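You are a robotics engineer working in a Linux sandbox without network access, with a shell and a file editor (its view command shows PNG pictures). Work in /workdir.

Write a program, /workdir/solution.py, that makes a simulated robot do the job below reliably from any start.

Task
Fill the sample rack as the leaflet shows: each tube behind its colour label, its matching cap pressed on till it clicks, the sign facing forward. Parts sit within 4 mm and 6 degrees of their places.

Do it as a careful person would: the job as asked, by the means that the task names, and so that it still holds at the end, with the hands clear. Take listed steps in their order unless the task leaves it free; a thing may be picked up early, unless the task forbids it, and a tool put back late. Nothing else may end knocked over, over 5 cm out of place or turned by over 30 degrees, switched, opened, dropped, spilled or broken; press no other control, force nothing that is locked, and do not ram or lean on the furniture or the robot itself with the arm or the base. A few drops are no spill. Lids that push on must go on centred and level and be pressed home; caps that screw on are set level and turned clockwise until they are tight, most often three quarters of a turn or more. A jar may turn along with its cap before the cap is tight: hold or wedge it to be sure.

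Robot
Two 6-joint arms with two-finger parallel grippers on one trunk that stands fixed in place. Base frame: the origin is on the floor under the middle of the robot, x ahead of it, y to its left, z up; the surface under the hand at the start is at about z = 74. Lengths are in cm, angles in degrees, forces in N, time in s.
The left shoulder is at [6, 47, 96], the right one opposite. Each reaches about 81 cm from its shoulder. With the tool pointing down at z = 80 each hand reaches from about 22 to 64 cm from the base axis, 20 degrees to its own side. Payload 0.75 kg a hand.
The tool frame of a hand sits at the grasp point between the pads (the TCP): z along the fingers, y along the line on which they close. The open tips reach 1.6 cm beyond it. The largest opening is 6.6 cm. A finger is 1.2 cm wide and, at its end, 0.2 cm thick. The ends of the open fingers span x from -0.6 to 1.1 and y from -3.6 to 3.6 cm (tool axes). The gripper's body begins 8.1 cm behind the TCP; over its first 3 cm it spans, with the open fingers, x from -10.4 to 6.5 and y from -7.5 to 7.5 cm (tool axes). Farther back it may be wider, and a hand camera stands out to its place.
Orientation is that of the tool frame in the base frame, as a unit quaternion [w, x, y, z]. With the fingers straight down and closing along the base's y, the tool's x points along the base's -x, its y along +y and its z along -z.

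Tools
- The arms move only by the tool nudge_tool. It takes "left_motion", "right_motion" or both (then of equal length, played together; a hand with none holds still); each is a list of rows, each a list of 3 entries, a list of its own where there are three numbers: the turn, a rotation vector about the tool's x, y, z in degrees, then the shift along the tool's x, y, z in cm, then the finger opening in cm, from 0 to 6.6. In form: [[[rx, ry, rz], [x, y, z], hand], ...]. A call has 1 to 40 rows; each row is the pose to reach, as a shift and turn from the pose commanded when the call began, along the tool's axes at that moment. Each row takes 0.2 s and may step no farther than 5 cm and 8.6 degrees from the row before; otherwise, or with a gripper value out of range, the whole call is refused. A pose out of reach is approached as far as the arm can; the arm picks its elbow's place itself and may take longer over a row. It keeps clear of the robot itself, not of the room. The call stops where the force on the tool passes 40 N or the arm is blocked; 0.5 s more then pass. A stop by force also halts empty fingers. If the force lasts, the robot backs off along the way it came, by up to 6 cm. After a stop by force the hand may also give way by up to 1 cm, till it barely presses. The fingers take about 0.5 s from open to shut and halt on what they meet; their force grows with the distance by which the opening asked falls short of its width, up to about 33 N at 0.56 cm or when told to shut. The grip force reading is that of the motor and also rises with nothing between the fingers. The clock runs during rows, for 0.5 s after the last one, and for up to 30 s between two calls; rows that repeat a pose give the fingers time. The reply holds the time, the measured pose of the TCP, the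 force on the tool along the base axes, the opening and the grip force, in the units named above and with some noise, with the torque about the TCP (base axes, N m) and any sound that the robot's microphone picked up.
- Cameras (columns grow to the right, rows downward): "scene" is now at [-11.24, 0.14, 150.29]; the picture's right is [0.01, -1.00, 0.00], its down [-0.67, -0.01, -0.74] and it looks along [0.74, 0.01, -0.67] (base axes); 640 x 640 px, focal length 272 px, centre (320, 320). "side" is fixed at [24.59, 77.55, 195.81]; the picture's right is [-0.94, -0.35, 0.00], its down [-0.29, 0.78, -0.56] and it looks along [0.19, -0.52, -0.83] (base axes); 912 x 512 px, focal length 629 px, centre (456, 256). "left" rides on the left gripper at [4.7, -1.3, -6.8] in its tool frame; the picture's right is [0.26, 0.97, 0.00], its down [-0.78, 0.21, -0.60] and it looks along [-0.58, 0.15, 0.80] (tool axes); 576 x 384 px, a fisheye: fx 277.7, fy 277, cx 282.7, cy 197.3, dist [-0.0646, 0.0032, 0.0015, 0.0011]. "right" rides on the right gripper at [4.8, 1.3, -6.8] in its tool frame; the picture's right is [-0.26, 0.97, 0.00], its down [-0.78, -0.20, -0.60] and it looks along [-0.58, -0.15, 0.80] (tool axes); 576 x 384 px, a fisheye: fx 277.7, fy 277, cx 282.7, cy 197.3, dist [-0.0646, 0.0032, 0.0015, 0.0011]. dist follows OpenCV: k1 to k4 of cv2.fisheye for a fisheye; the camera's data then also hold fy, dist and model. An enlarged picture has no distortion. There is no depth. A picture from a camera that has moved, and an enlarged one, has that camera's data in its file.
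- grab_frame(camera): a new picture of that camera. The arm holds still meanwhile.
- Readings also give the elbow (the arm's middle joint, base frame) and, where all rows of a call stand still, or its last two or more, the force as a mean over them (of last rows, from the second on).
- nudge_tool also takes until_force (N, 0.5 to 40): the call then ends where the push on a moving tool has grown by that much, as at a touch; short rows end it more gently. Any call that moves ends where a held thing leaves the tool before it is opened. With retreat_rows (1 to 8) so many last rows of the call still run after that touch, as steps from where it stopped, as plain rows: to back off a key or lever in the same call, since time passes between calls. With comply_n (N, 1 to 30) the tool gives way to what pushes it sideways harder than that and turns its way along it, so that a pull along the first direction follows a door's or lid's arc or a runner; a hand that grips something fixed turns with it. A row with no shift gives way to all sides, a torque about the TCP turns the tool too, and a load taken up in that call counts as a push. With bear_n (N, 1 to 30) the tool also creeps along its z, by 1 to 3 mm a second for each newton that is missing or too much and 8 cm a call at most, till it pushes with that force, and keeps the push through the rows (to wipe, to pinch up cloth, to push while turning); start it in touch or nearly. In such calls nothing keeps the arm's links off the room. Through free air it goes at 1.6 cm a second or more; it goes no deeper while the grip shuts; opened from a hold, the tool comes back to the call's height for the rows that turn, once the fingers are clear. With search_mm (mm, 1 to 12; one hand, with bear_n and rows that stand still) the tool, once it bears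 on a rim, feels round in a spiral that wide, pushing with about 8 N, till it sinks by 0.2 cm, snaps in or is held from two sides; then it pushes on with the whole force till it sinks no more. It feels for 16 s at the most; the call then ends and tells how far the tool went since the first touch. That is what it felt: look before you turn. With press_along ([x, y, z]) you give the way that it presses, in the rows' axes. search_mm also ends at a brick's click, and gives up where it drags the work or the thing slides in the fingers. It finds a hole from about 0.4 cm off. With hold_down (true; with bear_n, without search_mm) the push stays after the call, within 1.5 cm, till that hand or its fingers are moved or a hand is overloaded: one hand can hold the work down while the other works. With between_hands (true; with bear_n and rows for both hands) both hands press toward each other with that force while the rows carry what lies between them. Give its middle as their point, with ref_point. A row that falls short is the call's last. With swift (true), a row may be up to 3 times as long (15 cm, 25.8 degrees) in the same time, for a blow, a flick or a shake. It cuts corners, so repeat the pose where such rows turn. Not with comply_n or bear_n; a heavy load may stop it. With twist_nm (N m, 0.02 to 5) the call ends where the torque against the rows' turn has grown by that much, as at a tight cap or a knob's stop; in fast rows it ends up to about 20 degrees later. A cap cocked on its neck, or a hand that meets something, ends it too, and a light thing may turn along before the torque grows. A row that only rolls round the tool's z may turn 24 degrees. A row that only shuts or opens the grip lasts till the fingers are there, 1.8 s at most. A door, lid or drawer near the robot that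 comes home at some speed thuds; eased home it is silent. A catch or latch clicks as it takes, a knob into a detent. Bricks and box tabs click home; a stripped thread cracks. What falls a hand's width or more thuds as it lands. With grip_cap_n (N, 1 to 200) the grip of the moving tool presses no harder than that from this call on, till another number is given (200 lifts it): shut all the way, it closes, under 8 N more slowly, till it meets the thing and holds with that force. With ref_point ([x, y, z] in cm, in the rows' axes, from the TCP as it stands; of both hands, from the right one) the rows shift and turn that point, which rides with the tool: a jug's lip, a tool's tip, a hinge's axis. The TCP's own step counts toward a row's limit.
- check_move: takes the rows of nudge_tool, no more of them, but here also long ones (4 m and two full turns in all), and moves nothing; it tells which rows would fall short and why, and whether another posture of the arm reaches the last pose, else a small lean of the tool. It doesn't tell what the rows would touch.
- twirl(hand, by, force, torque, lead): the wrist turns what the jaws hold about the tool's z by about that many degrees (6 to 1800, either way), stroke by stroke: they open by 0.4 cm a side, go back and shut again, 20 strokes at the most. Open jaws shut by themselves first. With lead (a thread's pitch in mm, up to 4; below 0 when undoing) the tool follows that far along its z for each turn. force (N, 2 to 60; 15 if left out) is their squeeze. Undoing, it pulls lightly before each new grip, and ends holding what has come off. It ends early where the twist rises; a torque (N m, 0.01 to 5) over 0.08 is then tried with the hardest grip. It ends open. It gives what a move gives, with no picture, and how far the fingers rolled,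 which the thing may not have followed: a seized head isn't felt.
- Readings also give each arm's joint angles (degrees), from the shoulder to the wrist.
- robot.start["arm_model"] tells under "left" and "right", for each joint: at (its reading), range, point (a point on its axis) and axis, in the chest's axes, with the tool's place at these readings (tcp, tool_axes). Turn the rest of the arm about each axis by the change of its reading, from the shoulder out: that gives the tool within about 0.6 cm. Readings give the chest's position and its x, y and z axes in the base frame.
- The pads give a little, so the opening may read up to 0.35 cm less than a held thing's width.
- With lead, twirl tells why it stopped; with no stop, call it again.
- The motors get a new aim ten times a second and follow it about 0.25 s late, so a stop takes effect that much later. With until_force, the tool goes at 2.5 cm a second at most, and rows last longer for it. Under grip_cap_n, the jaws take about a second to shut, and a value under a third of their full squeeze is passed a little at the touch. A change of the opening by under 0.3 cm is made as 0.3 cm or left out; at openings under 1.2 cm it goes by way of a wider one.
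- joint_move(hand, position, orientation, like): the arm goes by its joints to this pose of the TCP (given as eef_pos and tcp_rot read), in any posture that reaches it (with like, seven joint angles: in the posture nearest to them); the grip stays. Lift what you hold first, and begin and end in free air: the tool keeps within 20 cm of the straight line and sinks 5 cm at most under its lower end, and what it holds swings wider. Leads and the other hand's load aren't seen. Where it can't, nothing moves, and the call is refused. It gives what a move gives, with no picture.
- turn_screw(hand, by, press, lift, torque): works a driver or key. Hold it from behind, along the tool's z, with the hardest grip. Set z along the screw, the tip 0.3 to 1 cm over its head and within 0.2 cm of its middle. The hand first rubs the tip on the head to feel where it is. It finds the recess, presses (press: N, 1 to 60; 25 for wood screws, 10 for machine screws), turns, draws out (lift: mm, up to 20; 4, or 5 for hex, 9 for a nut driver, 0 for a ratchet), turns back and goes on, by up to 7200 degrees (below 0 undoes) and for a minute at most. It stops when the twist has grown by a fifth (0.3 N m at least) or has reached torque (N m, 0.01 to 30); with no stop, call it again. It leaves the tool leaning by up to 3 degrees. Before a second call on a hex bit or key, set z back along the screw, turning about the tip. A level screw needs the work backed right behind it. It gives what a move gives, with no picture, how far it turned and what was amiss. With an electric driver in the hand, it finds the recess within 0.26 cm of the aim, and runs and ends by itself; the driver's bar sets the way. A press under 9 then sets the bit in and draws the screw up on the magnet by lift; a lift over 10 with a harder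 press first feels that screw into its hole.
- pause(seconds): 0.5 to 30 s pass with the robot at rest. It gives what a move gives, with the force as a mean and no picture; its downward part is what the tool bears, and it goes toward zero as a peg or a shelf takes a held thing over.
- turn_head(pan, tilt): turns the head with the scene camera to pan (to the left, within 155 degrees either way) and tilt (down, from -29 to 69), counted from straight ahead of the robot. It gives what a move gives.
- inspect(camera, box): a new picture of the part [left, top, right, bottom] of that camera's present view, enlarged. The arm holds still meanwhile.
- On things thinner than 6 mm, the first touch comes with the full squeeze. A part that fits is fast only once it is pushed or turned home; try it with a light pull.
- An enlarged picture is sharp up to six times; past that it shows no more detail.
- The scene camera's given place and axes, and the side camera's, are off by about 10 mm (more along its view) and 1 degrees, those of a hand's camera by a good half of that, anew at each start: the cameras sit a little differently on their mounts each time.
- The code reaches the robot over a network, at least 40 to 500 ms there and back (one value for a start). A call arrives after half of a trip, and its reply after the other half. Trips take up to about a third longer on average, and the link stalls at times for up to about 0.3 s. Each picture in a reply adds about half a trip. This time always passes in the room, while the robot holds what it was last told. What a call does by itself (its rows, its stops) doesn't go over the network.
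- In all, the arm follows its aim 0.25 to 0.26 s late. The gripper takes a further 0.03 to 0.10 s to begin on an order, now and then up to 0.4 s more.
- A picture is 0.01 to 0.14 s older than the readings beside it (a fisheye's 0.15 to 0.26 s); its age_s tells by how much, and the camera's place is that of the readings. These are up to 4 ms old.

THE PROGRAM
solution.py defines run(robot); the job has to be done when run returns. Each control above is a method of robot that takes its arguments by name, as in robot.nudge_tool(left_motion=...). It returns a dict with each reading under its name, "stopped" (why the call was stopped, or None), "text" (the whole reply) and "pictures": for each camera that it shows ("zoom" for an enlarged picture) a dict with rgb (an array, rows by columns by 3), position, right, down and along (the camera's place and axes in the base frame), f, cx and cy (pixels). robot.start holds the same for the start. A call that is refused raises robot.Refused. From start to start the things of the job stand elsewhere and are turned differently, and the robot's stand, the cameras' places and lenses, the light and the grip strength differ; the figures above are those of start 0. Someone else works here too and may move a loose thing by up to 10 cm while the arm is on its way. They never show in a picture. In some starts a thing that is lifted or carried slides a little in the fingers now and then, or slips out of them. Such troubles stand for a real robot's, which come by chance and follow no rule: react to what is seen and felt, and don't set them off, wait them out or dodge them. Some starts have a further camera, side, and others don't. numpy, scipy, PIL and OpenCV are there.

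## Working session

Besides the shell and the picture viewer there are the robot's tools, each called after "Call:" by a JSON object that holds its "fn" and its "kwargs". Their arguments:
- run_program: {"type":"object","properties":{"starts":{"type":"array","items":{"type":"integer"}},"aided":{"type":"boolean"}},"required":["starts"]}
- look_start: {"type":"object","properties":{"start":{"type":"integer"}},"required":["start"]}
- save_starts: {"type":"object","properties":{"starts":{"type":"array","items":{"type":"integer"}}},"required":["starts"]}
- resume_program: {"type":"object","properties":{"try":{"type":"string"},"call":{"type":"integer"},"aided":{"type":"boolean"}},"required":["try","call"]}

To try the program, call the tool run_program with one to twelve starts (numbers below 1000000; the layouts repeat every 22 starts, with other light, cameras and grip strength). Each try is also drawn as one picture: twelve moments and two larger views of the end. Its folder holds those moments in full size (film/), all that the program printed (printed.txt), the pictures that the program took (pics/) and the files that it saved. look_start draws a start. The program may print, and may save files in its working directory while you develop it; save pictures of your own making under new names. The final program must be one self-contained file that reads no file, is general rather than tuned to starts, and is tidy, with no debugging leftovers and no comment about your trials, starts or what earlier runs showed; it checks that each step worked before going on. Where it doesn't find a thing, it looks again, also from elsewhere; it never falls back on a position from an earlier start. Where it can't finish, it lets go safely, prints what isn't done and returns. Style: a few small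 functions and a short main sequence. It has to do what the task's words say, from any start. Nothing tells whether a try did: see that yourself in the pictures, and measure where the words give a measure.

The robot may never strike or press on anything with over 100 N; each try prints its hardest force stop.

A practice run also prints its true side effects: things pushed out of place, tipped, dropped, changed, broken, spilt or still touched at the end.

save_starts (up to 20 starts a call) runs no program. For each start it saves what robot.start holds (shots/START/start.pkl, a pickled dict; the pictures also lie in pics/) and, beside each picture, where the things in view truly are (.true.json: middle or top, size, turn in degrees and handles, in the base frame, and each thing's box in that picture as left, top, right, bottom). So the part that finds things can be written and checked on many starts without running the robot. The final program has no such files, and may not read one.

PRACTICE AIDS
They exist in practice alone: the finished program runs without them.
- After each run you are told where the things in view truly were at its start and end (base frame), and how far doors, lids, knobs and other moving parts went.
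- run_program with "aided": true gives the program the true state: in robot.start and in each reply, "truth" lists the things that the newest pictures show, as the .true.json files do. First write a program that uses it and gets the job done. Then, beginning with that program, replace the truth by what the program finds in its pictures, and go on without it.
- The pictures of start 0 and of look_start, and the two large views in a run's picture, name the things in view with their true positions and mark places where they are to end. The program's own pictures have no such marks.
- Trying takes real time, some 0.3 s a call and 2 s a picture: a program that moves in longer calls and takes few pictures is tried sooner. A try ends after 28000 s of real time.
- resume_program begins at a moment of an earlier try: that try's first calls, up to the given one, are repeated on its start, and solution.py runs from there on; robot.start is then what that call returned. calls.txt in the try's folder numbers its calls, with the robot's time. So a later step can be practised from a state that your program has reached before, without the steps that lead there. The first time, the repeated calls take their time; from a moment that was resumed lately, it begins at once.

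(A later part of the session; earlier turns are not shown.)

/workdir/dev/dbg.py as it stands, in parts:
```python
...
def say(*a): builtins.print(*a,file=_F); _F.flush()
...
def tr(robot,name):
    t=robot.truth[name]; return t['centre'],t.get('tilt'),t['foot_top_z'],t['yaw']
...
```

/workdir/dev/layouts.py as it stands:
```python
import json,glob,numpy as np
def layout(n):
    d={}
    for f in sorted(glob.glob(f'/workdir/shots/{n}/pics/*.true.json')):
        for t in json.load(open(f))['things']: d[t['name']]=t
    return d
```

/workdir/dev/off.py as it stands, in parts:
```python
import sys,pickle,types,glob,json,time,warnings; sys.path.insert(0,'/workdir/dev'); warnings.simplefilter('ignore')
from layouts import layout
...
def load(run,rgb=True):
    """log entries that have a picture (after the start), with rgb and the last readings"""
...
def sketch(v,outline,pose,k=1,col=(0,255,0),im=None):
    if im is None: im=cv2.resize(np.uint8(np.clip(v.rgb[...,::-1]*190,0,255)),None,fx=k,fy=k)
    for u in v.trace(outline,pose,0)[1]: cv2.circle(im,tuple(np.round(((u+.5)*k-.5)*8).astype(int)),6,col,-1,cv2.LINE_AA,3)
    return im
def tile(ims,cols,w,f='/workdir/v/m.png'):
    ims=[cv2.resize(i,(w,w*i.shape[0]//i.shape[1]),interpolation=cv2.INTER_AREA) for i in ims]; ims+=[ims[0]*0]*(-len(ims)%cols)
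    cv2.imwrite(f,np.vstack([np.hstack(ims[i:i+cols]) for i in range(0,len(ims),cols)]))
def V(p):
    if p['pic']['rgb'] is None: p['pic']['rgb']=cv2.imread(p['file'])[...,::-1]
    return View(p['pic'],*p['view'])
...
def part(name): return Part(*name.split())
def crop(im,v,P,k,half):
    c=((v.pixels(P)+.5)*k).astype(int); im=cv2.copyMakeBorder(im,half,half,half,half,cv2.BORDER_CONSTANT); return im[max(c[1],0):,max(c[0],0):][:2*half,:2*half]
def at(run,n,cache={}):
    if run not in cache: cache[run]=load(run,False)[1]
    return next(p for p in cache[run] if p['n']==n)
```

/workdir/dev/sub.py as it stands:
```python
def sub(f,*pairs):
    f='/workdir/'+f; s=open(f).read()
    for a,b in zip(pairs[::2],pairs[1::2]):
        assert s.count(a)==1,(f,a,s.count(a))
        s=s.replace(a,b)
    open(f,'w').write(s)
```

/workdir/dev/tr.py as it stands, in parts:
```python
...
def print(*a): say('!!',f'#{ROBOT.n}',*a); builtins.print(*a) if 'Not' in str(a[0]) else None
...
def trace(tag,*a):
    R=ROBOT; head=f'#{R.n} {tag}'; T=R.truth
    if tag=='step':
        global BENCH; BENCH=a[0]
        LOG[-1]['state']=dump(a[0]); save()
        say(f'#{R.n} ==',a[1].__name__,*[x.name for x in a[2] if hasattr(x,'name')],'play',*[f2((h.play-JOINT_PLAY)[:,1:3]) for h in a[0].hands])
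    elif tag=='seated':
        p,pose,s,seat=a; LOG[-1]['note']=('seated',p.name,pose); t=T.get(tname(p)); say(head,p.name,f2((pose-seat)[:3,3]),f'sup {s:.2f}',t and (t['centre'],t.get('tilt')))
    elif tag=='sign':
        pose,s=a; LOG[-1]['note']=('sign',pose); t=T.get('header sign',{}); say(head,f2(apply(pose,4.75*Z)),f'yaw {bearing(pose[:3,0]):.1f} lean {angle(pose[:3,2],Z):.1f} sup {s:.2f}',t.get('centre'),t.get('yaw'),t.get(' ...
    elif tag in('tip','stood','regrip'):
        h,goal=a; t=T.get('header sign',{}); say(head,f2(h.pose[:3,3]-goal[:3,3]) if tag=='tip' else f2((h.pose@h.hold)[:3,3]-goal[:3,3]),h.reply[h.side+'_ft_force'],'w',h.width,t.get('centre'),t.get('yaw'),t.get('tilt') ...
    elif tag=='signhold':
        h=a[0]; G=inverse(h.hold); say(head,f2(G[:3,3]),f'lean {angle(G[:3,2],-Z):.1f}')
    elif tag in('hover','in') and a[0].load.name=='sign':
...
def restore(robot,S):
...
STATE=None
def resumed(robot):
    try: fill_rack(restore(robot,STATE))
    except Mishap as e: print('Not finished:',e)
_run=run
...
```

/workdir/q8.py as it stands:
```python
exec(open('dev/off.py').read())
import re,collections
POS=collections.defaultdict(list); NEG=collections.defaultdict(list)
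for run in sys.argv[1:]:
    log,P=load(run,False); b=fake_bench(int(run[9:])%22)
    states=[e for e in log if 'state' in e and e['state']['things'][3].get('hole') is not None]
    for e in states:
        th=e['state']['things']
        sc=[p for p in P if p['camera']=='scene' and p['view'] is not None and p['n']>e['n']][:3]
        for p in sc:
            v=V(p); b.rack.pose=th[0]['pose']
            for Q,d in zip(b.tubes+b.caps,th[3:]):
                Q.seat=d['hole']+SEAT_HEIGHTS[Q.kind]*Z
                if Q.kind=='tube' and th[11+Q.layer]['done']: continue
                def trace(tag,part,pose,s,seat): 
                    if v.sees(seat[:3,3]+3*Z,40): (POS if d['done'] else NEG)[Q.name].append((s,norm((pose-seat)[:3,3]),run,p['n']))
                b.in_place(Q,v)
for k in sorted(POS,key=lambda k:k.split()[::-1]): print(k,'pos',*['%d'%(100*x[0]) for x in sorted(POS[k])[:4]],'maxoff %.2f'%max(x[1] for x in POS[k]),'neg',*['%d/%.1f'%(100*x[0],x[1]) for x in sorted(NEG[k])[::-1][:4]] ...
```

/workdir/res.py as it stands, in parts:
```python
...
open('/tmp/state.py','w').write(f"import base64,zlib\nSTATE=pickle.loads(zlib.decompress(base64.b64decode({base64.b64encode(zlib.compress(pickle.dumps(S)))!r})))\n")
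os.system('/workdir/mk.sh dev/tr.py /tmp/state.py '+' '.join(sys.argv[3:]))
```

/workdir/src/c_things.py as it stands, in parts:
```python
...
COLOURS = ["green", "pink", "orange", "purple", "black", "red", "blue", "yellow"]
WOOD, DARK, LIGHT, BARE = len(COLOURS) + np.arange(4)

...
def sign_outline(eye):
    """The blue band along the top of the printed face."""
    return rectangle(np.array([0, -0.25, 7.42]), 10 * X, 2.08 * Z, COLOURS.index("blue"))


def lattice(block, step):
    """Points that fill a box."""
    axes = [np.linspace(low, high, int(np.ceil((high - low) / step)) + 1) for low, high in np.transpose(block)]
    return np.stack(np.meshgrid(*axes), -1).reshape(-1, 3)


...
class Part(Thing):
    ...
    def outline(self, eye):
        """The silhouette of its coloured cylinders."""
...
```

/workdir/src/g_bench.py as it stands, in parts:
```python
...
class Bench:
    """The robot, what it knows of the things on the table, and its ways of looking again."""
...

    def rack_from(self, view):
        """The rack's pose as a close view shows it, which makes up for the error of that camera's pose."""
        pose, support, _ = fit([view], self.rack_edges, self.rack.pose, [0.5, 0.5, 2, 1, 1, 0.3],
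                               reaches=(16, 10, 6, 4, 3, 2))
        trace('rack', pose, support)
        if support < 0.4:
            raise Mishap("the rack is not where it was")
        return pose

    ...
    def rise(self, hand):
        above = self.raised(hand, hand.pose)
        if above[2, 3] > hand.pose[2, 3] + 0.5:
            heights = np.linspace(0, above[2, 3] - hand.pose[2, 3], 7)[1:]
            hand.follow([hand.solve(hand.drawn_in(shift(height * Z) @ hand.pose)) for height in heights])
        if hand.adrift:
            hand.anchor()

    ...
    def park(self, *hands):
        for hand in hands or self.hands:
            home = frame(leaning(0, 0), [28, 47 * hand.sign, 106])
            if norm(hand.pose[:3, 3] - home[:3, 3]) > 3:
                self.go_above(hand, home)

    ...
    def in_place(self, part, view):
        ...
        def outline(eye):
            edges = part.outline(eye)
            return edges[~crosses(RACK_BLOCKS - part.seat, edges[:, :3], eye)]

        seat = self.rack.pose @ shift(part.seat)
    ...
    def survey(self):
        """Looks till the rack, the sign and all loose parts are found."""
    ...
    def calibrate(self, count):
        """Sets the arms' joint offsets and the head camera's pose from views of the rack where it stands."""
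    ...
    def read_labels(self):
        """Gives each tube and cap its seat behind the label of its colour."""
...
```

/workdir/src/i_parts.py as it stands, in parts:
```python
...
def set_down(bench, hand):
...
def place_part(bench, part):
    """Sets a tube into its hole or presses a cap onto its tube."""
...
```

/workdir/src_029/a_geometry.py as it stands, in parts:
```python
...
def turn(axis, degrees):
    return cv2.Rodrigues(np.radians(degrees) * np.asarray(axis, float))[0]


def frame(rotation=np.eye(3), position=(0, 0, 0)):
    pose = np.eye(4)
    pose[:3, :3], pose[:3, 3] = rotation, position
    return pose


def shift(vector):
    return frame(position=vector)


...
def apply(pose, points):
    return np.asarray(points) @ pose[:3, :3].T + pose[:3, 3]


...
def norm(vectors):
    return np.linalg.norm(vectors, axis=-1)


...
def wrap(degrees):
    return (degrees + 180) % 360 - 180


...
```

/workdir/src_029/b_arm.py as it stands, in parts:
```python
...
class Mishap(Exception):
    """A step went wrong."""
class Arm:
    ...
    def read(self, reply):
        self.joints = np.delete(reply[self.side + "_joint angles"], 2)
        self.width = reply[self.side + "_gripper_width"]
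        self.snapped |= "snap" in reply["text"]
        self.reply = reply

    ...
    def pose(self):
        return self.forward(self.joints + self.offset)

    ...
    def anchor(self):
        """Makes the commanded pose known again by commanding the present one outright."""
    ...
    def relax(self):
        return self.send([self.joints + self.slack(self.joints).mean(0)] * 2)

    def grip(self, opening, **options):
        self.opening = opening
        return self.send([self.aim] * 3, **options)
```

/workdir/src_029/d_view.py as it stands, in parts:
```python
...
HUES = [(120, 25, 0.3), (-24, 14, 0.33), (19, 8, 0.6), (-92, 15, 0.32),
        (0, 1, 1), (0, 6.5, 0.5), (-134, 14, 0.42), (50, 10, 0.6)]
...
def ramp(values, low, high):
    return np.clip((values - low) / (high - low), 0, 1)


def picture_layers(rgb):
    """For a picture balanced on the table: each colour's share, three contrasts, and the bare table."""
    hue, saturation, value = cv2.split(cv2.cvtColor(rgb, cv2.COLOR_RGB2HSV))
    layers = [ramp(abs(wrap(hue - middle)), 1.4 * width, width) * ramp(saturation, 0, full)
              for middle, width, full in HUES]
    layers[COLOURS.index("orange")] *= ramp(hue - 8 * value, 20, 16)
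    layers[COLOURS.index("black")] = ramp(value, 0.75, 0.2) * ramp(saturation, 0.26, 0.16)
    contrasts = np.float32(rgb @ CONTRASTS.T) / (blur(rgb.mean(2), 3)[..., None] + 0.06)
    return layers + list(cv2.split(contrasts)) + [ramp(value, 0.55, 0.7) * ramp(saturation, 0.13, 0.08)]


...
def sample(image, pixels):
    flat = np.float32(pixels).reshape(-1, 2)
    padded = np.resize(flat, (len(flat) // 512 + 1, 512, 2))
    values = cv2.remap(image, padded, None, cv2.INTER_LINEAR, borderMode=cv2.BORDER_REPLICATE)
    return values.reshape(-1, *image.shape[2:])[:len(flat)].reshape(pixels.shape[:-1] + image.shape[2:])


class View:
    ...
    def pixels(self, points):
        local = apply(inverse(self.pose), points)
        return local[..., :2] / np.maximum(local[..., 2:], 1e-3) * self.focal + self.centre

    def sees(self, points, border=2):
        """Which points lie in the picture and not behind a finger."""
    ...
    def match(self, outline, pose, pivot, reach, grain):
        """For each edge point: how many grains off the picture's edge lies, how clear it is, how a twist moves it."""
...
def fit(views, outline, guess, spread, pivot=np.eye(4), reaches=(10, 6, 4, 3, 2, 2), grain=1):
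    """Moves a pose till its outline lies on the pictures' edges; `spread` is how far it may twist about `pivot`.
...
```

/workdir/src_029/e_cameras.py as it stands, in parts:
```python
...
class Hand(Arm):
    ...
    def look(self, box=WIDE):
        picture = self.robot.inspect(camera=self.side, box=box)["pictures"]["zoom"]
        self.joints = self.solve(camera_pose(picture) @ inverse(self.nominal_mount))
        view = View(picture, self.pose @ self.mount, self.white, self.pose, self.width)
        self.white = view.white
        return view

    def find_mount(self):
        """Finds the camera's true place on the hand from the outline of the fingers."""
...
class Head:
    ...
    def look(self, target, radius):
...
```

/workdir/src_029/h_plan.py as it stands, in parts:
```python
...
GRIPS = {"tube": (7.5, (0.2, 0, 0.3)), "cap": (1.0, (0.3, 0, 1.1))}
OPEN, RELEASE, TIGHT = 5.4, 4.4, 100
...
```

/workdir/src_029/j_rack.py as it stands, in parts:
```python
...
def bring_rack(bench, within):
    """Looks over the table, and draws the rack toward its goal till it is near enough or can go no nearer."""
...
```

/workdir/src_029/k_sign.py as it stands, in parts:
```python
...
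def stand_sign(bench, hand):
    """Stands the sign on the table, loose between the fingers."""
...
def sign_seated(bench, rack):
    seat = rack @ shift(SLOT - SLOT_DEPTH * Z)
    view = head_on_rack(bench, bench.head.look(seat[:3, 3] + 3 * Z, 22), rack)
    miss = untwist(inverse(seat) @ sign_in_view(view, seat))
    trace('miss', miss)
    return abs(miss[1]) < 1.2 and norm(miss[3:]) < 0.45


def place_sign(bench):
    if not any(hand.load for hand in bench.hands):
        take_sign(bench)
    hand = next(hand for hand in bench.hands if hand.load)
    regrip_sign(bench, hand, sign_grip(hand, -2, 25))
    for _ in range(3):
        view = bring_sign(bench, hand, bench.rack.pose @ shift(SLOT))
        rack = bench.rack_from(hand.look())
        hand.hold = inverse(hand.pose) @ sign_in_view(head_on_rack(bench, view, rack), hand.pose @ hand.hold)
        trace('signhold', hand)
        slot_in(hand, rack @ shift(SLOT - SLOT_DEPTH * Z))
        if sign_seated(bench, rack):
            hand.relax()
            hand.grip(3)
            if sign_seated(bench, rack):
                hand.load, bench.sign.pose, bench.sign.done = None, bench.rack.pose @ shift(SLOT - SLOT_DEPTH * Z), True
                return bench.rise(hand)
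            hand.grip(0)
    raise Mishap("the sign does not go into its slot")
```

```bash
cd /workdir && cat > q10.py <<'E'
exec(open('dev/off.py').read())
ims=[]
for run in ('029_start23','029_start25','029_start28','029_start30','029_start31','029_start26'):
    log,P=load(run,False)
    states=[e for e in log if 'state' in e and e['state']['things'][3].get('hole') is not None]
    for cond in (lambda th:th[5]['done'] and not th[13]['done'], lambda th:th[13]['done']):
        e=next(e for e in states if cond(e['state']['things'])); th=e['state']['things']
        p=[p for p in P if p['camera']=='scene' and p['view'] is not None and p['n']>e['n']][0]; v=V(p)
        Q=part('orange cap'); pose=th[0]['pose']@shift(th[13]['hole']+5.8*Z)
        q,s,_=fit([v],Q.outline,pose,[0,0,0,.3,.3,.3],reaches=(5,3,2,2),grain=2); print(run,s,(q-pose)[:3,3])
        ims.append(crop(sketch(v,Q.outline,q,4),v,pose[:3,3],4,130))
        ims.append(crop(cv2.resize(cv2.cvtColor(np.uint8(v.layers[Q.layer]*255),cv2.COLOR_GRAY2BGR),None,fx=4,fy=4),v,pose[:3,3],4,130))
tile(ims,8,170)
E
python q10.py
```

```text
029_start23 0.3783783783783784 [-0.23  0.27 -0.22]
029_start23 0.7567567567567568 [ 0.14 -0.05  0.15]
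029_start25 0.21621621621621623 [0.15 0.14 0.1 ]
029_start25 0.631578947368421 [ 0.02 -0.09  0.07]
029_start28 0.18421052631578946 [0.06 0.17 0.02]
029_start28 0.6578947368421053 [ 0.06 -0.02  0.09]
029_start30 0.3684210526315789 [0.27 0.15 0.21]
029_start30 0.5789473684210527 [ 0.04 -0.09  0.07]
029_start31 0.32432432432432434 [0.27 0.19 0.21]
029_start31 0.5405405405405406 [ 0.1  -0.07  0.12]
029_start26 0.42105263157894735 [0.23 0.2  0.17]
029_start26 0.6052631578947368 [ 0.16 -0.03  0.17]
```

View /workdir/v/m.png

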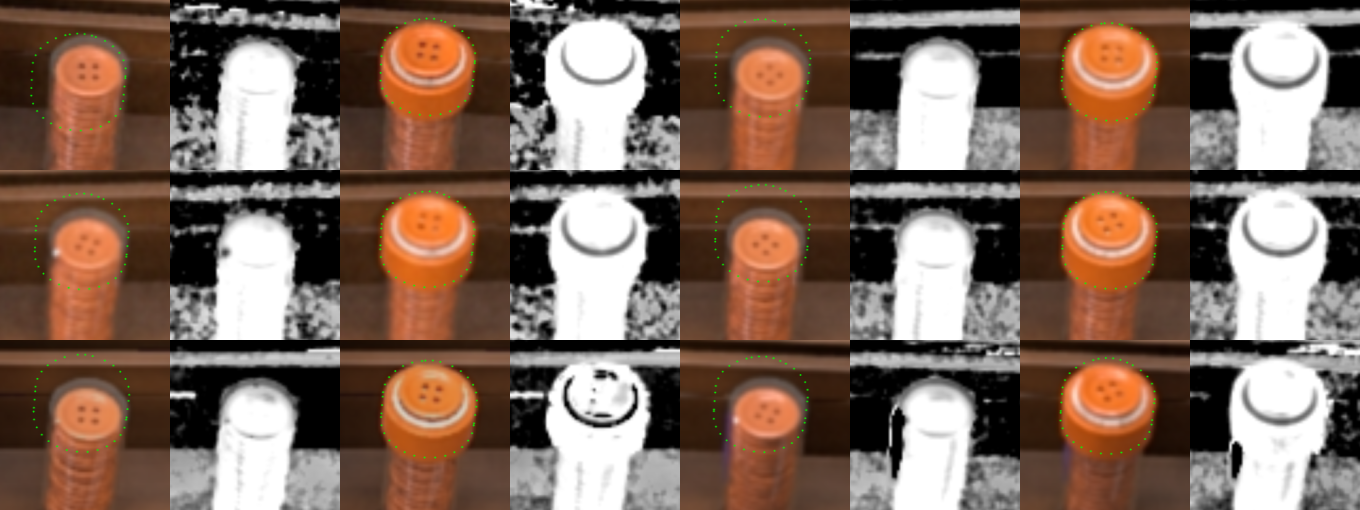

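```bash
cd /workdir && cat > q11.py <<'E'
exec(open('dev/off.py').read())
import collections
old=picture_layers
def make(lo,hi):
    def f(rgb):
        L=old(rgb); h,s,v=cv2.split(cv2.cvtColor(rgb, cv2.COLOR_RGB2HSV))
        if hi: L[2]=L[2]*ramp(s*v,lo,hi)
        return L
    return f
opts=[(0,0),(0.1,0.6),(0.2,0.55),(0.15,0.8)]
D=collections.defaultdict(list)
for run in sys.argv[1:]:
    log,P=load(run,False)
    for p in P:
        nt=p['note']
        if not nt or nt[0] not in('locate','hold','seated') or 'orange' not in nt[1]: continue
        Q=part(nt[1]); row=[]
        for o in opts:
            picture_layers=make(*o); v=V(p)
            if nt[0]=='locate': q,s,_=fit([v],Q.outline,nt[2],[0,0,0,1,1,0],reaches=(6,4,3,2,2),grain=2); ref=nt[2]
            elif nt[0]=='hold': ref=v.hand@nt[2]; q,s,_=fit([v],Q.outline,ref,[0,2.5,0,.15,0,.3],shift(GRIPS[Q.kind][0]*Z),(5,4,3,2,2,2),2)
            else: ref=nt[2]; q,s,_=fit([v],Q.outline,ref,[0,0,0,.3,.3,.3],reaches=(5,3,2,2),grain=2)
            row+=[s,norm((q-ref)[:3,3])]
        D[nt[0],nt[1]].append(row)
for k,r in D.items():
    r=np.array(r); print(k,len(r),'min sup',r[:,::2].min(0),'mean',r[:,::2].mean(0),'off mean',r[:,1::2].mean(0),'max',r[:,1::2].max(0))
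E
python q11.py 029_start23 029_start24 029_start25 029_start26 029_start28 029_start30 029_start31 029_start32 023_start3 023_start8
```

```text
Traceback (most recent call last):
  File "/workdir/q11.py", line 13, in <module>
    log,P=load(run,False)
          ~~~~^^^^^^^^^^^
  File "<string>", line 11, in load
FileNotFoundError: [Errno 2] No such file or directory: '/workdir/runs/023_start3/log.pkl'
```

```bash
cd /workdir && python q11.py 029_start23 029_start24 029_start25 029_start26 029_start28 029_start30 029_start31 029_start32 022_start5 022_start16
```

```text
('locate', 'orange tube') 44 min sup [0.83 0.32 0.3  0.27] mean [0.97 0.57 0.47 0.47] off mean [0.   0.12 0.14 0.14] max [0.   0.3  0.66 0.58]
('hold', 'orange tube') 35 min sup [0.53 0.39 0.31 0.08] mean [0.91 0.71 0.55 0.51] off mean [0.15 0.18 0.21 0.18] max [0.39 0.34 0.41 0.35]
('seated', 'orange tube') 9 min sup [0.55 0.67 0.65 0.65] mean [0.68 0.69 0.68 0.66] off mean [0.03 0.22 0.22 0.26] max [0.04 0.27 0.27 0.31]
('locate', 'orange cap') 16 min sup [1.   0.92 0.78 0.68] mean [1.   0.99 0.96 0.9 ] off mean [0.   0.06 0.07 0.08] max [0.   0.1  0.13 0.17]
('hold', 'orange cap') 8 min sup [0.84 0.88 0.75 0.77] mean [0.92 0.96 0.88 0.9 ] off mean [0.03 0.17 0.19 0.2 ] max [0.11 0.22 0.23 0.25]
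('seated', 'orange cap') 16 min sup [0.54 0.82 0.82 1.  ] mean [0.68 0.88 0.86 1.  ] off mean [0.04 0.07 0.08 0.1 ] max [0.07 0.12 0.12 0.18]
```

```bash
cd /workdir && python - <<'E'
import sys; sys.path.insert(0,'dev')
from sub import sub
sub('src/c_things.py','WOOD, DARK, LIGHT, BARE = len(COLOURS) + np.arange(4)','''ORANGE, BLACK, BLUE = (COLOURS.index(name) for name in ("orange", "black", "blue"))
WOOD, DARK, LIGHT, BARE, VIVID_ORANGE = len(COLOURS) + np.arange(5)''','COLOURS.index("blue"))\n\n\ndef lattice','BLUE)\n\n\ndef lattice')
sub('src/d_view.py','layers[COLOURS.index("orange")]','layers[ORANGE]','layers[COLOURS.index("black")]','layers[BLACK]',
'''    return layers + list(cv2.split(contrasts)) + [ramp(value, 0.55, 0.7) * ramp(saturation, 0.13, 0.08)]
''','''    bare = ramp(value, 0.55, 0.7) * ramp(saturation, 0.13, 0.08)
    return [*layers, *cv2.split(contrasts), bare, layers[ORANGE] * ramp(saturation * value, 0.15, 0.7)]
''',"three contrasts, and the bare table","three contrasts, bare table, orange unlike wood")
sub('src/g_bench.py','''            edges = part.outline(eye)
''','''            edges = part.outline(eye)
            edges[:, 9] = VIVID_ORANGE if part.layer == ORANGE else part.layer
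''')
E
python q8.py 029_start23 029_start25 029_start28 029_start30 029_start31 029_start26 029_start24 029_start32 | grep -i 'orange\|purple\|black'
```

```text
black cap pos 74 77 77 77 maxoff 0.07 neg 25/0.2 22/0.4 22/0.3 22/0.3 ('029_start25', 519)
orange cap pos 81 81 81 81 maxoff 0.14 neg 43/0.5 40/0.4 40/0.4 37/0.4 ('029_start32', 497)
purple cap pos 86 86 86 86 maxoff 0.11 neg 27/0.4 24/0.5 21/0.5 21/0.4 ('029_start32', 575)
black tube pos 91 91 91 91 maxoff 0.13 neg 0/0.0 0/0.0 0/0.0 0/0.0 ('029_start32', 576)
orange tube pos 100 100 100 100 maxoff 0.11 neg 5/0.0 0/0.0 0/0.0 0/0.0 ('029_start30', 258)
purple tube pos 70 70 75 75 maxoff 0.13 neg 81/0.1 81/0.1 78/0.1 78/0.1 ('029_start32', 459)
```

```bash
cd /workdir && cat > sups.py <<'E'
import sys,re,collections,glob,numpy as np
D=collections.defaultdict(list)
for f in [f for r in sys.argv[1:] for f in glob.glob(f'runs/{r}_start*/out.txt')]:
    for l in open(f):
        m=re.match(r'#(\d+) (locate|hold \w|rack|sign|seated) (\w+ \w+)?.*sup ([\d.]+)',l)
        if m: D[m[2].split()[0],m[3] or ''].append((float(m[4]),f.split('/')[1][9:]+'#'+m[1]))
for kind in ('locate','hold','rack','sign'):
    print(kind,*[f"{k[1]} {min(v)[0]:.2f}({min(v)[1]})" for k,v in sorted(D.items(),key=lambda kv:min(kv[1])) if k[0]==kind][:7],sep=' | ')
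E
python sups.py 029
cat > q12.py <<'E'
exec(open('dev/off.py').read())
import collections
D=collections.defaultdict(list)
for run in sys.argv[1:]:
    log,P=load(run,False)
    for p in P:
        nt=p['note']
        if not nt or nt[0]!='locate': continue
        Q=part(nt[1]); v=V(p); hsv=cv2.cvtColor(v.rgb,cv2.COLOR_RGB2HSV)
        pts=apply(nt[2],lattice([(-.5,-.5,.1*Q.height),(.5,.5,.6*Q.height)],.25)); pts=pts[v.sees(pts)]
        if len(pts)<20: continue
        c=sample(hsv,v.pixels(pts)); h=wrap(c[:,0]-HUES[Q.layer][0])
        D[Q.name].append([*np.percentile(h,[10,50,90]),*np.percentile(c[:,1],[10,50]),np.median(c[:,2])])
for k in sorted(D):
    r=np.array(D[k]); print(k,HUES[COLOURS.index(k.split()[0])],'hue lo',r[:,0].min().round(0),'med',r[:,1].min().round(0),r[:,1].max().round(0),'hi',r[:,2].max().round(0),'sat',r[:,3].min().round(2),r[:,4].min().round(2),'val',r[:,5].min().round(2),r[:,5].max().round(2))
E
python q12.py 029_start23 029_start25 029_start28 029_start30 029_start31 029_start26 029_start24 029_start32
```

```text
locate | purple cap 0.00(24#153) | pink cap 0.00(31#386) | purple tube 0.50(24#61) | black tube 0.52(23#569) | pink tube 0.60(26#436) | red tube 0.60(26#691) | yellow tube 0.72(26#746)
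hold | pink tube 0.37(24#329) | purple tube 0.40(26#507) | black cap 0.41(25#570) | green tube 0.52(25#222) | orange tube 0.53(30#71) | red tube 0.55(32#93) | blue tube 0.57(25#505)
rack |  0.40(31#764)
sign |  0.50(26#969)
black cap (0, 1, 1) hue lo -123.0 med -115.0 30.0 hi 118.0 sat 0.02 0.03 val 0.17 0.48
black tube (0, 1, 1) hue lo -150.0 med -34.0 52.0 hi 148.0 sat 0.0 0.01 val 0.38 0.59
blue cap (-134, 14, 0.42) hue lo -3.0 med -3.0 1.0 hi 3.0 sat 0.35 0.43 val 0.58 0.98
blue tube (-134, 14, 0.42) hue lo -1.0 med 1.0 3.0 hi 6.0 sat 0.15 0.18 val 0.64 0.89
green cap (120, 25, 0.3) hue lo -44.0 med 3.0 9.0 hi 12.0 sat 0.13 0.42 val 0.43 0.74
green tube (120, 25, 0.3) hue lo -8.0 med -3.0 7.0 hi 32.0 sat 0.1 0.14 val 0.5 0.69
orange cap (19, 8, 0.6) hue lo -3.0 med -1.0 4.0 hi 5.0 sat 0.31 0.57 val 0.9 1.3
orange tube (19, 8, 0.6) hue lo -6.0 med -5.0 -1.0 hi -0.0 sat 0.32 0.36 val 0.66 1.07
pink cap (-24, 14, 0.33) hue lo -1.0 med 1.0 57.0 hi 65.0 sat 0.01 0.02 val 0.83 1.33
pink tube (-24, 14, 0.33) hue lo -18.0 med 2.0 15.0 hi 20.0 sat 0.13 0.17 val 0.61 1.23
purple cap (-92, 15, 0.32) hue lo -126.0 med -1.0 132.0 hi 141.0 sat 0.0 0.01 val 0.49 0.98
purple tube (-92, 15, 0.32) hue lo -5.0 med -3.0 10.0 hi 19.0 sat 0.08 0.12 val 0.46 0.94
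red cap (0, 6.5, 0.5) hue lo -8.0 med -2.0 -1.0 hi 12.0 sat 0.43 0.61 val 0.69 0.99
red tube (0, 6.5, 0.5) hue lo -85.0 med -1.0 3.0 hi 90.0 sat 0.14 0.21 val 0.49 0.94
yellow cap (50, 10, 0.6) hue lo -10.0 med -4.0 3.0 hi 6.0 sat 0.31 0.65 val 0.82 1.31
yellow tube (50, 10, 0.6) hue lo -10.0 med -9.0 -4.0 hi -4.0 sat 0.31 0.38 val 0.76 1.03
```

```bash
cd /workdir && grep -h -B2 -A4 '^#153 locate' runs/029_start24/out.txt | cut -c1-170; echo; grep -h -B2 -A4 '^#386 locate' runs/029_start31/out.txt | cut -c1-170; echo; sed -n '/== add_sign/,$p' runs/029_start31/out.txt | cut -c1-170; grep -h ' rack \[.*sup 0\.[0-5]' runs/029*/out.txt | cut -c1-100;  grep -h ' sign \[.*sup 0\.[0-6]' runs/029*/out.txt | cut -c1-120
```

```text
#149 survey 3 rack [58.42 10.24] -95.2 true [58.00 10.10] -95
#151 locate purple cap [35.85 -11.29] moved [-0.25 0.31] sup 1.00 
#153 locate purple cap [34.35 -9.79] moved [-1.50 1.50] sup 0.00 
!! #153 the purple cap is not where it was
#158 == bring_rack play [0.37 0.07 -0.10 0.20] [0.42 0.02 -0.26 0.52]
#162 survey 3 rack [58.42 10.24] -95.2 true [58.00 10.10] -95
#164 locate yellow cap [35.76 21.29] moved [0.36 -0.01] sup 1.00 vs true [0.56 0.19]

#382 survey 3 rack [35.75 -1.26] -89.4 true [35.30 -1.80] -90
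#384 locate pink cap [40.59 22.87] moved [0.29 0.17] sup 1.00 vs true [0.19 0.57]
#386 locate pink cap [39.84 23.87] moved [-0.75 1.00] sup 0.00 vs true [1.34 -5.73]
!! #386 the pink cap is not where it was
#391 == add_part pink cap play [0.32 -0.34 -0.03 0.30] [0.13 0.12 -0.28 0.44]
#395 survey 3 rack [35.75 -1.26] -89.4 true [35.30 -1.80] -90
#397 locate pink cap [38.58 30.16] moved [0.38 -0.24] sup 1.00 vs true [0.08 0.56]

#733 == add_sign play [0.35 -0.20 0.03 0.17] [0.40 -0.26 -0.21 0.05]
#736 tipping left 3 -20 35 50
#739 sign [77.46 23.97 79.33] yaw -126.5 lean 0.1 sup 1.00 [77.4, 23.0, 79.2] -127.0 0
#740 tip [-0.13 0.17 -0.54] [16.3, -8.3, -7.1] w 6.6 [77.4, 23.0, 79.2] -127.0 0  
#741 tip [-0.25 0.00 -0.14] [-21.5, 9.9, 4.5] w 6.6 [77.4, 23.0, 79.2] -127.0 0  
#742 tip [-0.15 0.01 -0.51] [19.9, -9.6, -6.9] w 4.8 [76.4, 23.7, 79.5] -127.0 15  
#743 tip [-0.15 0.02 -0.55] [19.8, -8.9, -7.1] w 3.2 [75.5, 24.4, 79.6] -127.0 27  
#744 tip [-0.13 0.04 -0.47] [5.4, -2.6, -6.0] w 1.8 [74.3, 25.4, 79.5] -128.0 42  
#745 tip [-0.15 0.29 -0.31] [-23.2, 8.8, 3.0] w 0.4 [74.2, 25.7, 79.7] -127.0 35  
#746 tip [-0.10 0.06 -0.55] [22.3, -9.4, -4.6] w 0.4 [73.1, 26.4, 81.5] -127.0 34  
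#752 sign [42.29 34.00 83.44] yaw -90.4 lean 0.7 sup 0.85 [42.3, 33.3, 83.5] -91.0 0
#754 stood [0.06 -0.14 -0.14] [1.6, -1.4, 6.8] w 0.4 [42.0, 33.1, 78.7] -90.0 0  
#758 regrip [0.12 0.07 0.06] [2.4, -1.2, 5.6] w 0.4 [42.2, 33.1, 78.7] -90.0 0  
#764 rack [35.66 -1.12 73.93] yaw -89.3 lean 0.4 sup 0.40
#764 rack [35.74 -1.25 73.98] yaw -89.3 lean 0.2 sup 0.96
#764 sign [42.24 -1.30 93.79] yaw -89.5 lean 1.4 sup 0.83 [41.9, -2.1, 94.1] -90.0 2
#764 signhold [-1.55 -0.00 9.00] lean 26.5
#766 hover [14.23 -5.10 -0.99 0.82 0.19 3.92] true [0.10 -0.95 3.85] 15 -91.0 [35.3, -1.8, 79.9] -90.0 [2.3, -2.5, 4.6]  
#767 in [-0.01 -0.27 -0.07 0.07 -0.06 0.06] true [-0.20 -0.05 0.15] 0 -90.0 [35.3, -1.8, 79.9] -90.0 [-13.3, 13.5, -2.7]  
#768 rack [35.73 -1.26 74.02] yaw -89.4 lean 0.1 sup 0.95
#768 sign [41.92 -0.88 88.73] yaw -89.3 lean 0.5 sup 0.77 [41.6, -1.6, 88.9] -90.0 0
#768 miss [0.00 -0.17 0.00 -0.09 0.00 0.01]
#771 rack [35.73 -1.26 74.02] yaw -89.4 lean 0.1 sup 0.95
#771 sign [41.92 -0.90 88.55] yaw -89.3 lean 0.4 sup 0.80 [41.6, -1.6, 88.7] -90.0 0
#771 miss [0.00 0.00 0.00 -0.08 0.00 -0.17]
#778 seated green cap [0.10 -0.01 0.08] sup 0.89 ([37.3, 6.4, 87.6], 0)
#779 seated pink cap [0.05 0.07 0.05] sup 0.86 ([37.2, 0.0, 87.6], 0)
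#780 seated orange cap [0.11 -0.05 0.12] sup 0.70 None
#781 seated purple cap [0.05 -0.06 0.03] sup 0.89 None
#782 seated black cap [0.00 0.00 -0.02] sup 0.97 ([30.9, 9.7, 84.4], 0)
#783 seated red cap [0.05 -0.01 0.07] sup 0.97 ([30.9, 3.1, 84.4], 0)
#784 seated blue cap [0.01 0.02 0.01] sup 1.00 ([30.9, -3.3, 84.4], 0)
#785 seated yellow cap [0.06 -0.04 0.09] sup 0.83 ([30.8, -9.9, 84.4], 0)
#764 rack [35.66 -1.12 73.93] yaw -89.3 lean 0.4 sup 0.40
#721 sign [41.42 -0.84 88.62] yaw -88.2 lean 0.3 sup 0.63 [41.7, -0.9, 88.8] -88.0 0
#724 sign [41.42 -0.84 88.59] yaw -88.2 lean 0.1 sup 0.63 [41.7, -0.9, 88.7] -88.0 0
#966 sign [42.77 -2.35 88.54] yaw -92.8 lean 0.8 sup 0.52 [43.5, -2.6, 88.9] -93.0 1
#969 sign [42.76 -2.42 88.44] yaw -92.8 lean 0.3 sup 0.50 [43.5, -2.7, 88.7] -93.0 0
#749 sign [42.84 -2.74 88.65] yaw -90.1 lean 0.4 sup 0.63 [43.1, -2.4, 89.0] -90.0 1
```

```bash
cd /workdir && grep -h -A3 'regrip' runs/029*/out.txt | grep ' rack ' | cut -c1-90 | awk 'NR%2==1'; cat > q10.py <<'E'
exec(open('dev/off.py').read())
ims=[]
p=at('029_start31',764); v=V(p); ims.append(cv2.resize(sketch(v,rack_outline,frame(turn(Z,-89.3),[35.66,-1.12,73.93]),1),(660,440)))
p=at('029_start26',969); v=V(p); nt=p['note']; print(nt[0])
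im=sketch(v,sign_outline,nt[1],2); ims.append(cv2.resize(crop(im,v,apply(nt[1],5*Z),2,330),(660,660))[110:550])
tile(ims,2,660)
E
python q10.py
```

```text
#846 rack [36.35 -1.03 73.87] yaw -94.5 lean 0.1 sup 1.00
#811 rack [34.69 -1.05 73.85] yaw -93.1 lean 0.1 sup 1.00
#715 rack [35.11 -1.15 74.00] yaw -88.2 lean 0.2 sup 0.61
#957 rack [36.49 -2.24 73.79] yaw -92.8 lean 0.3 sup 0.73
#741 rack [36.51 -2.77 73.95] yaw -90.1 lean 0.1 sup 0.72
#771 rack [35.79 -0.54 73.99] yaw -90.0 lean 0.0 sup 0.69
#764 rack [35.66 -1.12 73.93] yaw -89.3 lean 0.4 sup 0.40
sign
```

View /workdir/v/m.png

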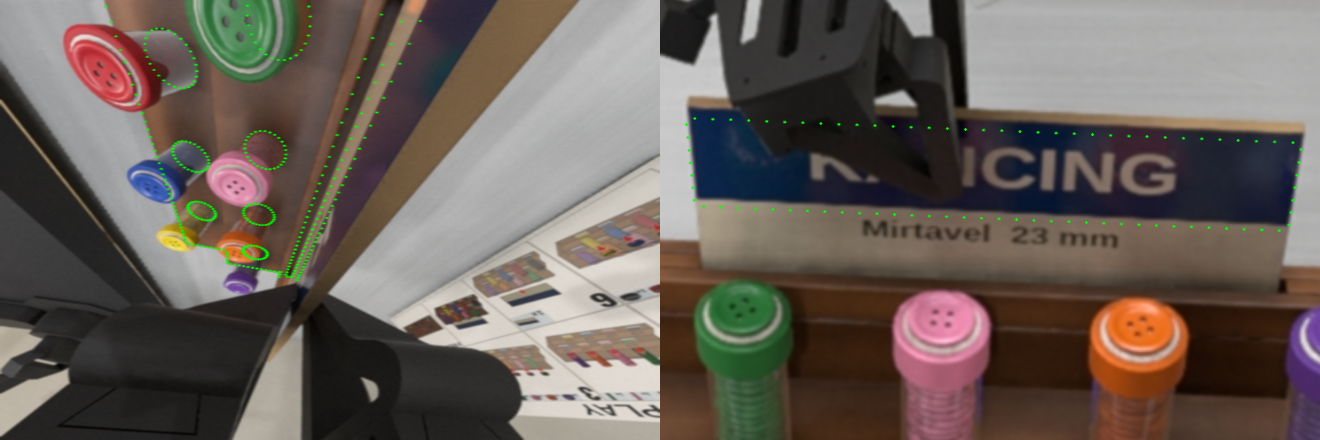

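```bash
cd /workdir && cat > q11.py <<'E'
exec(open('dev/off.py').read())
import collections
opts=[(-92,15,.32),(-87,17,.32),(-84,20,.32),(-87,17,.25)]
D=collections.defaultdict(list)
for run in sys.argv[1:]:
    log,P=load(run,False)
    for p in P:
        nt=p['note']
        if not nt or nt[0] not in('locate','hold','seated') or 'purple' not in nt[1] or (run,p['n'])==('029_start24',153): continue
        Q=part(nt[1]); row=[]
        for o in opts:
            HUES[3]=o; v=V(p)
            if nt[0]=='locate': q,s,_=fit([v],Q.outline,nt[2],[0,0,0,1,1,0],reaches=(6,4,3,2,2),grain=2); ref=nt[2]
            elif nt[0]=='hold': ref=v.hand@nt[2]; q,s,_=fit([v],Q.outline,ref,[0,2.5,0,.15,0,.3],shift(GRIPS[Q.kind][0]*Z),(5,4,3,2,2,2),2)
            else: ref=nt[2]; q,s,_=fit([v],Q.outline,ref,[0,0,0,.3,.3,.3],reaches=(5,3,2,2),grain=2)
            row+=[s,norm((q-ref)[:3,3])]
        D[nt[0],nt[1]].append(row)
for k,r in D.items():
    r=np.array(r); print(k,len(r),'min sup',r[:,::2].min(0),'mean',r[:,::2].mean(0),'off mean',r[:,1::2].mean(0),'max',r[:,1::2].max(0))
E
python q11.py 029_start23 029_start24 029_start25 029_start26 029_start28 029_start30 029_start31 029_start32 022_start5 022_start16
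```

```text
('locate', 'purple tube') 24 min sup [0.5  0.57 0.58 0.58] mean [0.7  0.73 0.74 0.79] off mean [0.01 0.02 0.02 0.04] max [0.22 0.22 0.22 0.19]
('hold', 'purple tube') 15 min sup [0.04 0.12 0.13 0.13] mean [0.69 0.76 0.79 0.77] off mean [0.2  0.19 0.18 0.19] max [0.33 0.33 0.32 0.33]
('seated', 'purple tube') 15 min sup [0. 0. 0. 0.] mean [0.44 0.49 0.51 0.5 ] off mean [0.02 0.02 0.03 0.04] max [0.03 0.04 0.05 0.06]
('locate', 'purple cap') 23 min sup [0. 0. 0. 0.] mean [0.95 0.95 0.95 0.96] off mean [0.   0.   0.   0.01] max [0.   0.01 0.01 0.04]
('hold', 'purple cap') 12 min sup [0.81 0.74 0.82 0.74] mean [0.91 0.89 0.9  0.9 ] off mean [0.03 0.03 0.03 0.04] max [0.07 0.06 0.06 0.09]
('seated', 'purple cap') 16 min sup [0.89 0.86 0.86 0.84] mean [0.89 0.88 0.89 0.87] off mean [0.02 0.03 0.04 0.02] max [0.03 0.04 0.06 0.04]
```

```bash
cd /workdir && python - <<'E'
import sys; sys.path.insert(0,'dev')
from sub import sub
sub('src/d_view.py','(-92, 15, 0.32)','(-86, 18, 0.28)')
sub('src/g_bench.py','def rack_from(self, view):','def rack_from(self, view, least=0.4):','''        if support < 0.4:
            raise Mishap("the rack is not''','''        if support < least:
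            raise Mishap("the rack is not''')
sub('src/k_sign.py','rack = bench.rack_from(hand.look())','rack = bench.rack_from(hand.look(), 0)','''    if support < 0.4:
        raise Mishap("the sign is not to be seen")''','''    if support < 0.3:
        raise Mishap("the sign is not to be seen")''')
E
cat > src/z_main.py <<'E'


# ---------------------------------------------------------------- the job

def recover(bench):
    """Sets down a tube or cap that is still held, and lifts the hands clear."""
    for hand in bench.hands:
        hand.relax()
        if hand.load is bench.sign and 0.2 < hand.width < 0.8:
            bench.rise(hand)
            continue
        if hand.load and hand.width > 1:
            bench.rise(hand)
            set_down(bench, hand)
        hand.grip(max(hand.opening, RELEASE) if hand.load else hand.opening)
        hand.load = None
        bench.rise(hand)


def insist(bench, step, *arguments):
    """Does a step, and begins it anew after a mishap; tells whether it came off."""
    for attempt in range(8):
        try:
            if attempt:
                recover(bench)
            trace('step', bench, step, arguments)
            step(bench, *arguments)
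            return True
        except (Mishap, ValueError, bench.robot.Refused) as trouble:
            trace('trouble', trouble)
            print(trouble)
    return False


def wake_up(bench):
    for hand in bench.hands:
        hand.anchor()
    bench.park()
    for hand in bench.hands:
        hand.find_mount()
    bench.calibrate(8)


def set_up_rack(bench):
    bring_rack(bench, 3)
    bench.calibrate(6)
    bench.read_labels()


def add_part(bench, part):
    bring_rack(bench, 5)
    if not part.done:
        place_part(bench, part)


def check_all(bench):
    """Looks over the filled rack; what is not seen in its place no longer counts as done."""
    for cap in bench.caps:
        cap.pose, cap.done = None, False
    bench.survey()
    bench.sign.done = sign_seated(bench, bench.rack.pose)


def fill_rack(bench):
    """The leaflet's order: the back row's tubes, their caps, the front row's tubes, their caps, the sign."""
    parts = sorted(bench.tubes + bench.caps, key=lambda part: (-part.seat[1], part.seat[2], part.seat[0]))
    return (all(part.done or insist(bench, add_part, part) for part in parts)
            and (bench.sign.done or insist(bench, place_sign)) and insist(bench, check_all))


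def let_go(bench):
    recover(bench)
    for hand in bench.hands:
        if hand.load:
            stand_sign(bench, hand)
            hand.load = None
    bench.park()


def run(robot):
    bench = Bench(robot)
    things = [*bench.tubes, *bench.caps, bench.sign]
    if insist(bench, wake_up) and insist(bench, set_up_rack):
        for _ in range(3):
            if not fill_rack(bench):
                break
            if all(thing.done for thing in things):
                return print("The rack is filled.")
    insist(bench, let_go)
    print("Not done:", ", ".join(thing.name for thing in things if not thing.done) or "the last check")
E
python - <<'E'
import sys; sys.path.insert(0,'/workdir/dev')
from sub import sub
sub('src/k_sign.py','''def place_sign(bench):
''','''def place_sign(bench):
    bench.survey()
''')
sub('dev/tr.py',"    elif tag=='seated':","""    elif tag=='trouble':
        if not isinstance(a[0],Mishap): say('!! Error',traceback.format_exc())
    elif tag=='seated':""","""    try: fill_rack(restore(robot,STATE))
    except Mishap as e: print('Not finished:',e)""","""    b=restore(robot,STATE)
    if b.tubes[0].seat is None: insist(b,set_up_rack)
    print('Not done' if not fill_rack(b) else 'The rack is filled.')""")
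E
./mk.sh dev/tr.py
```

```text
(no output)
```

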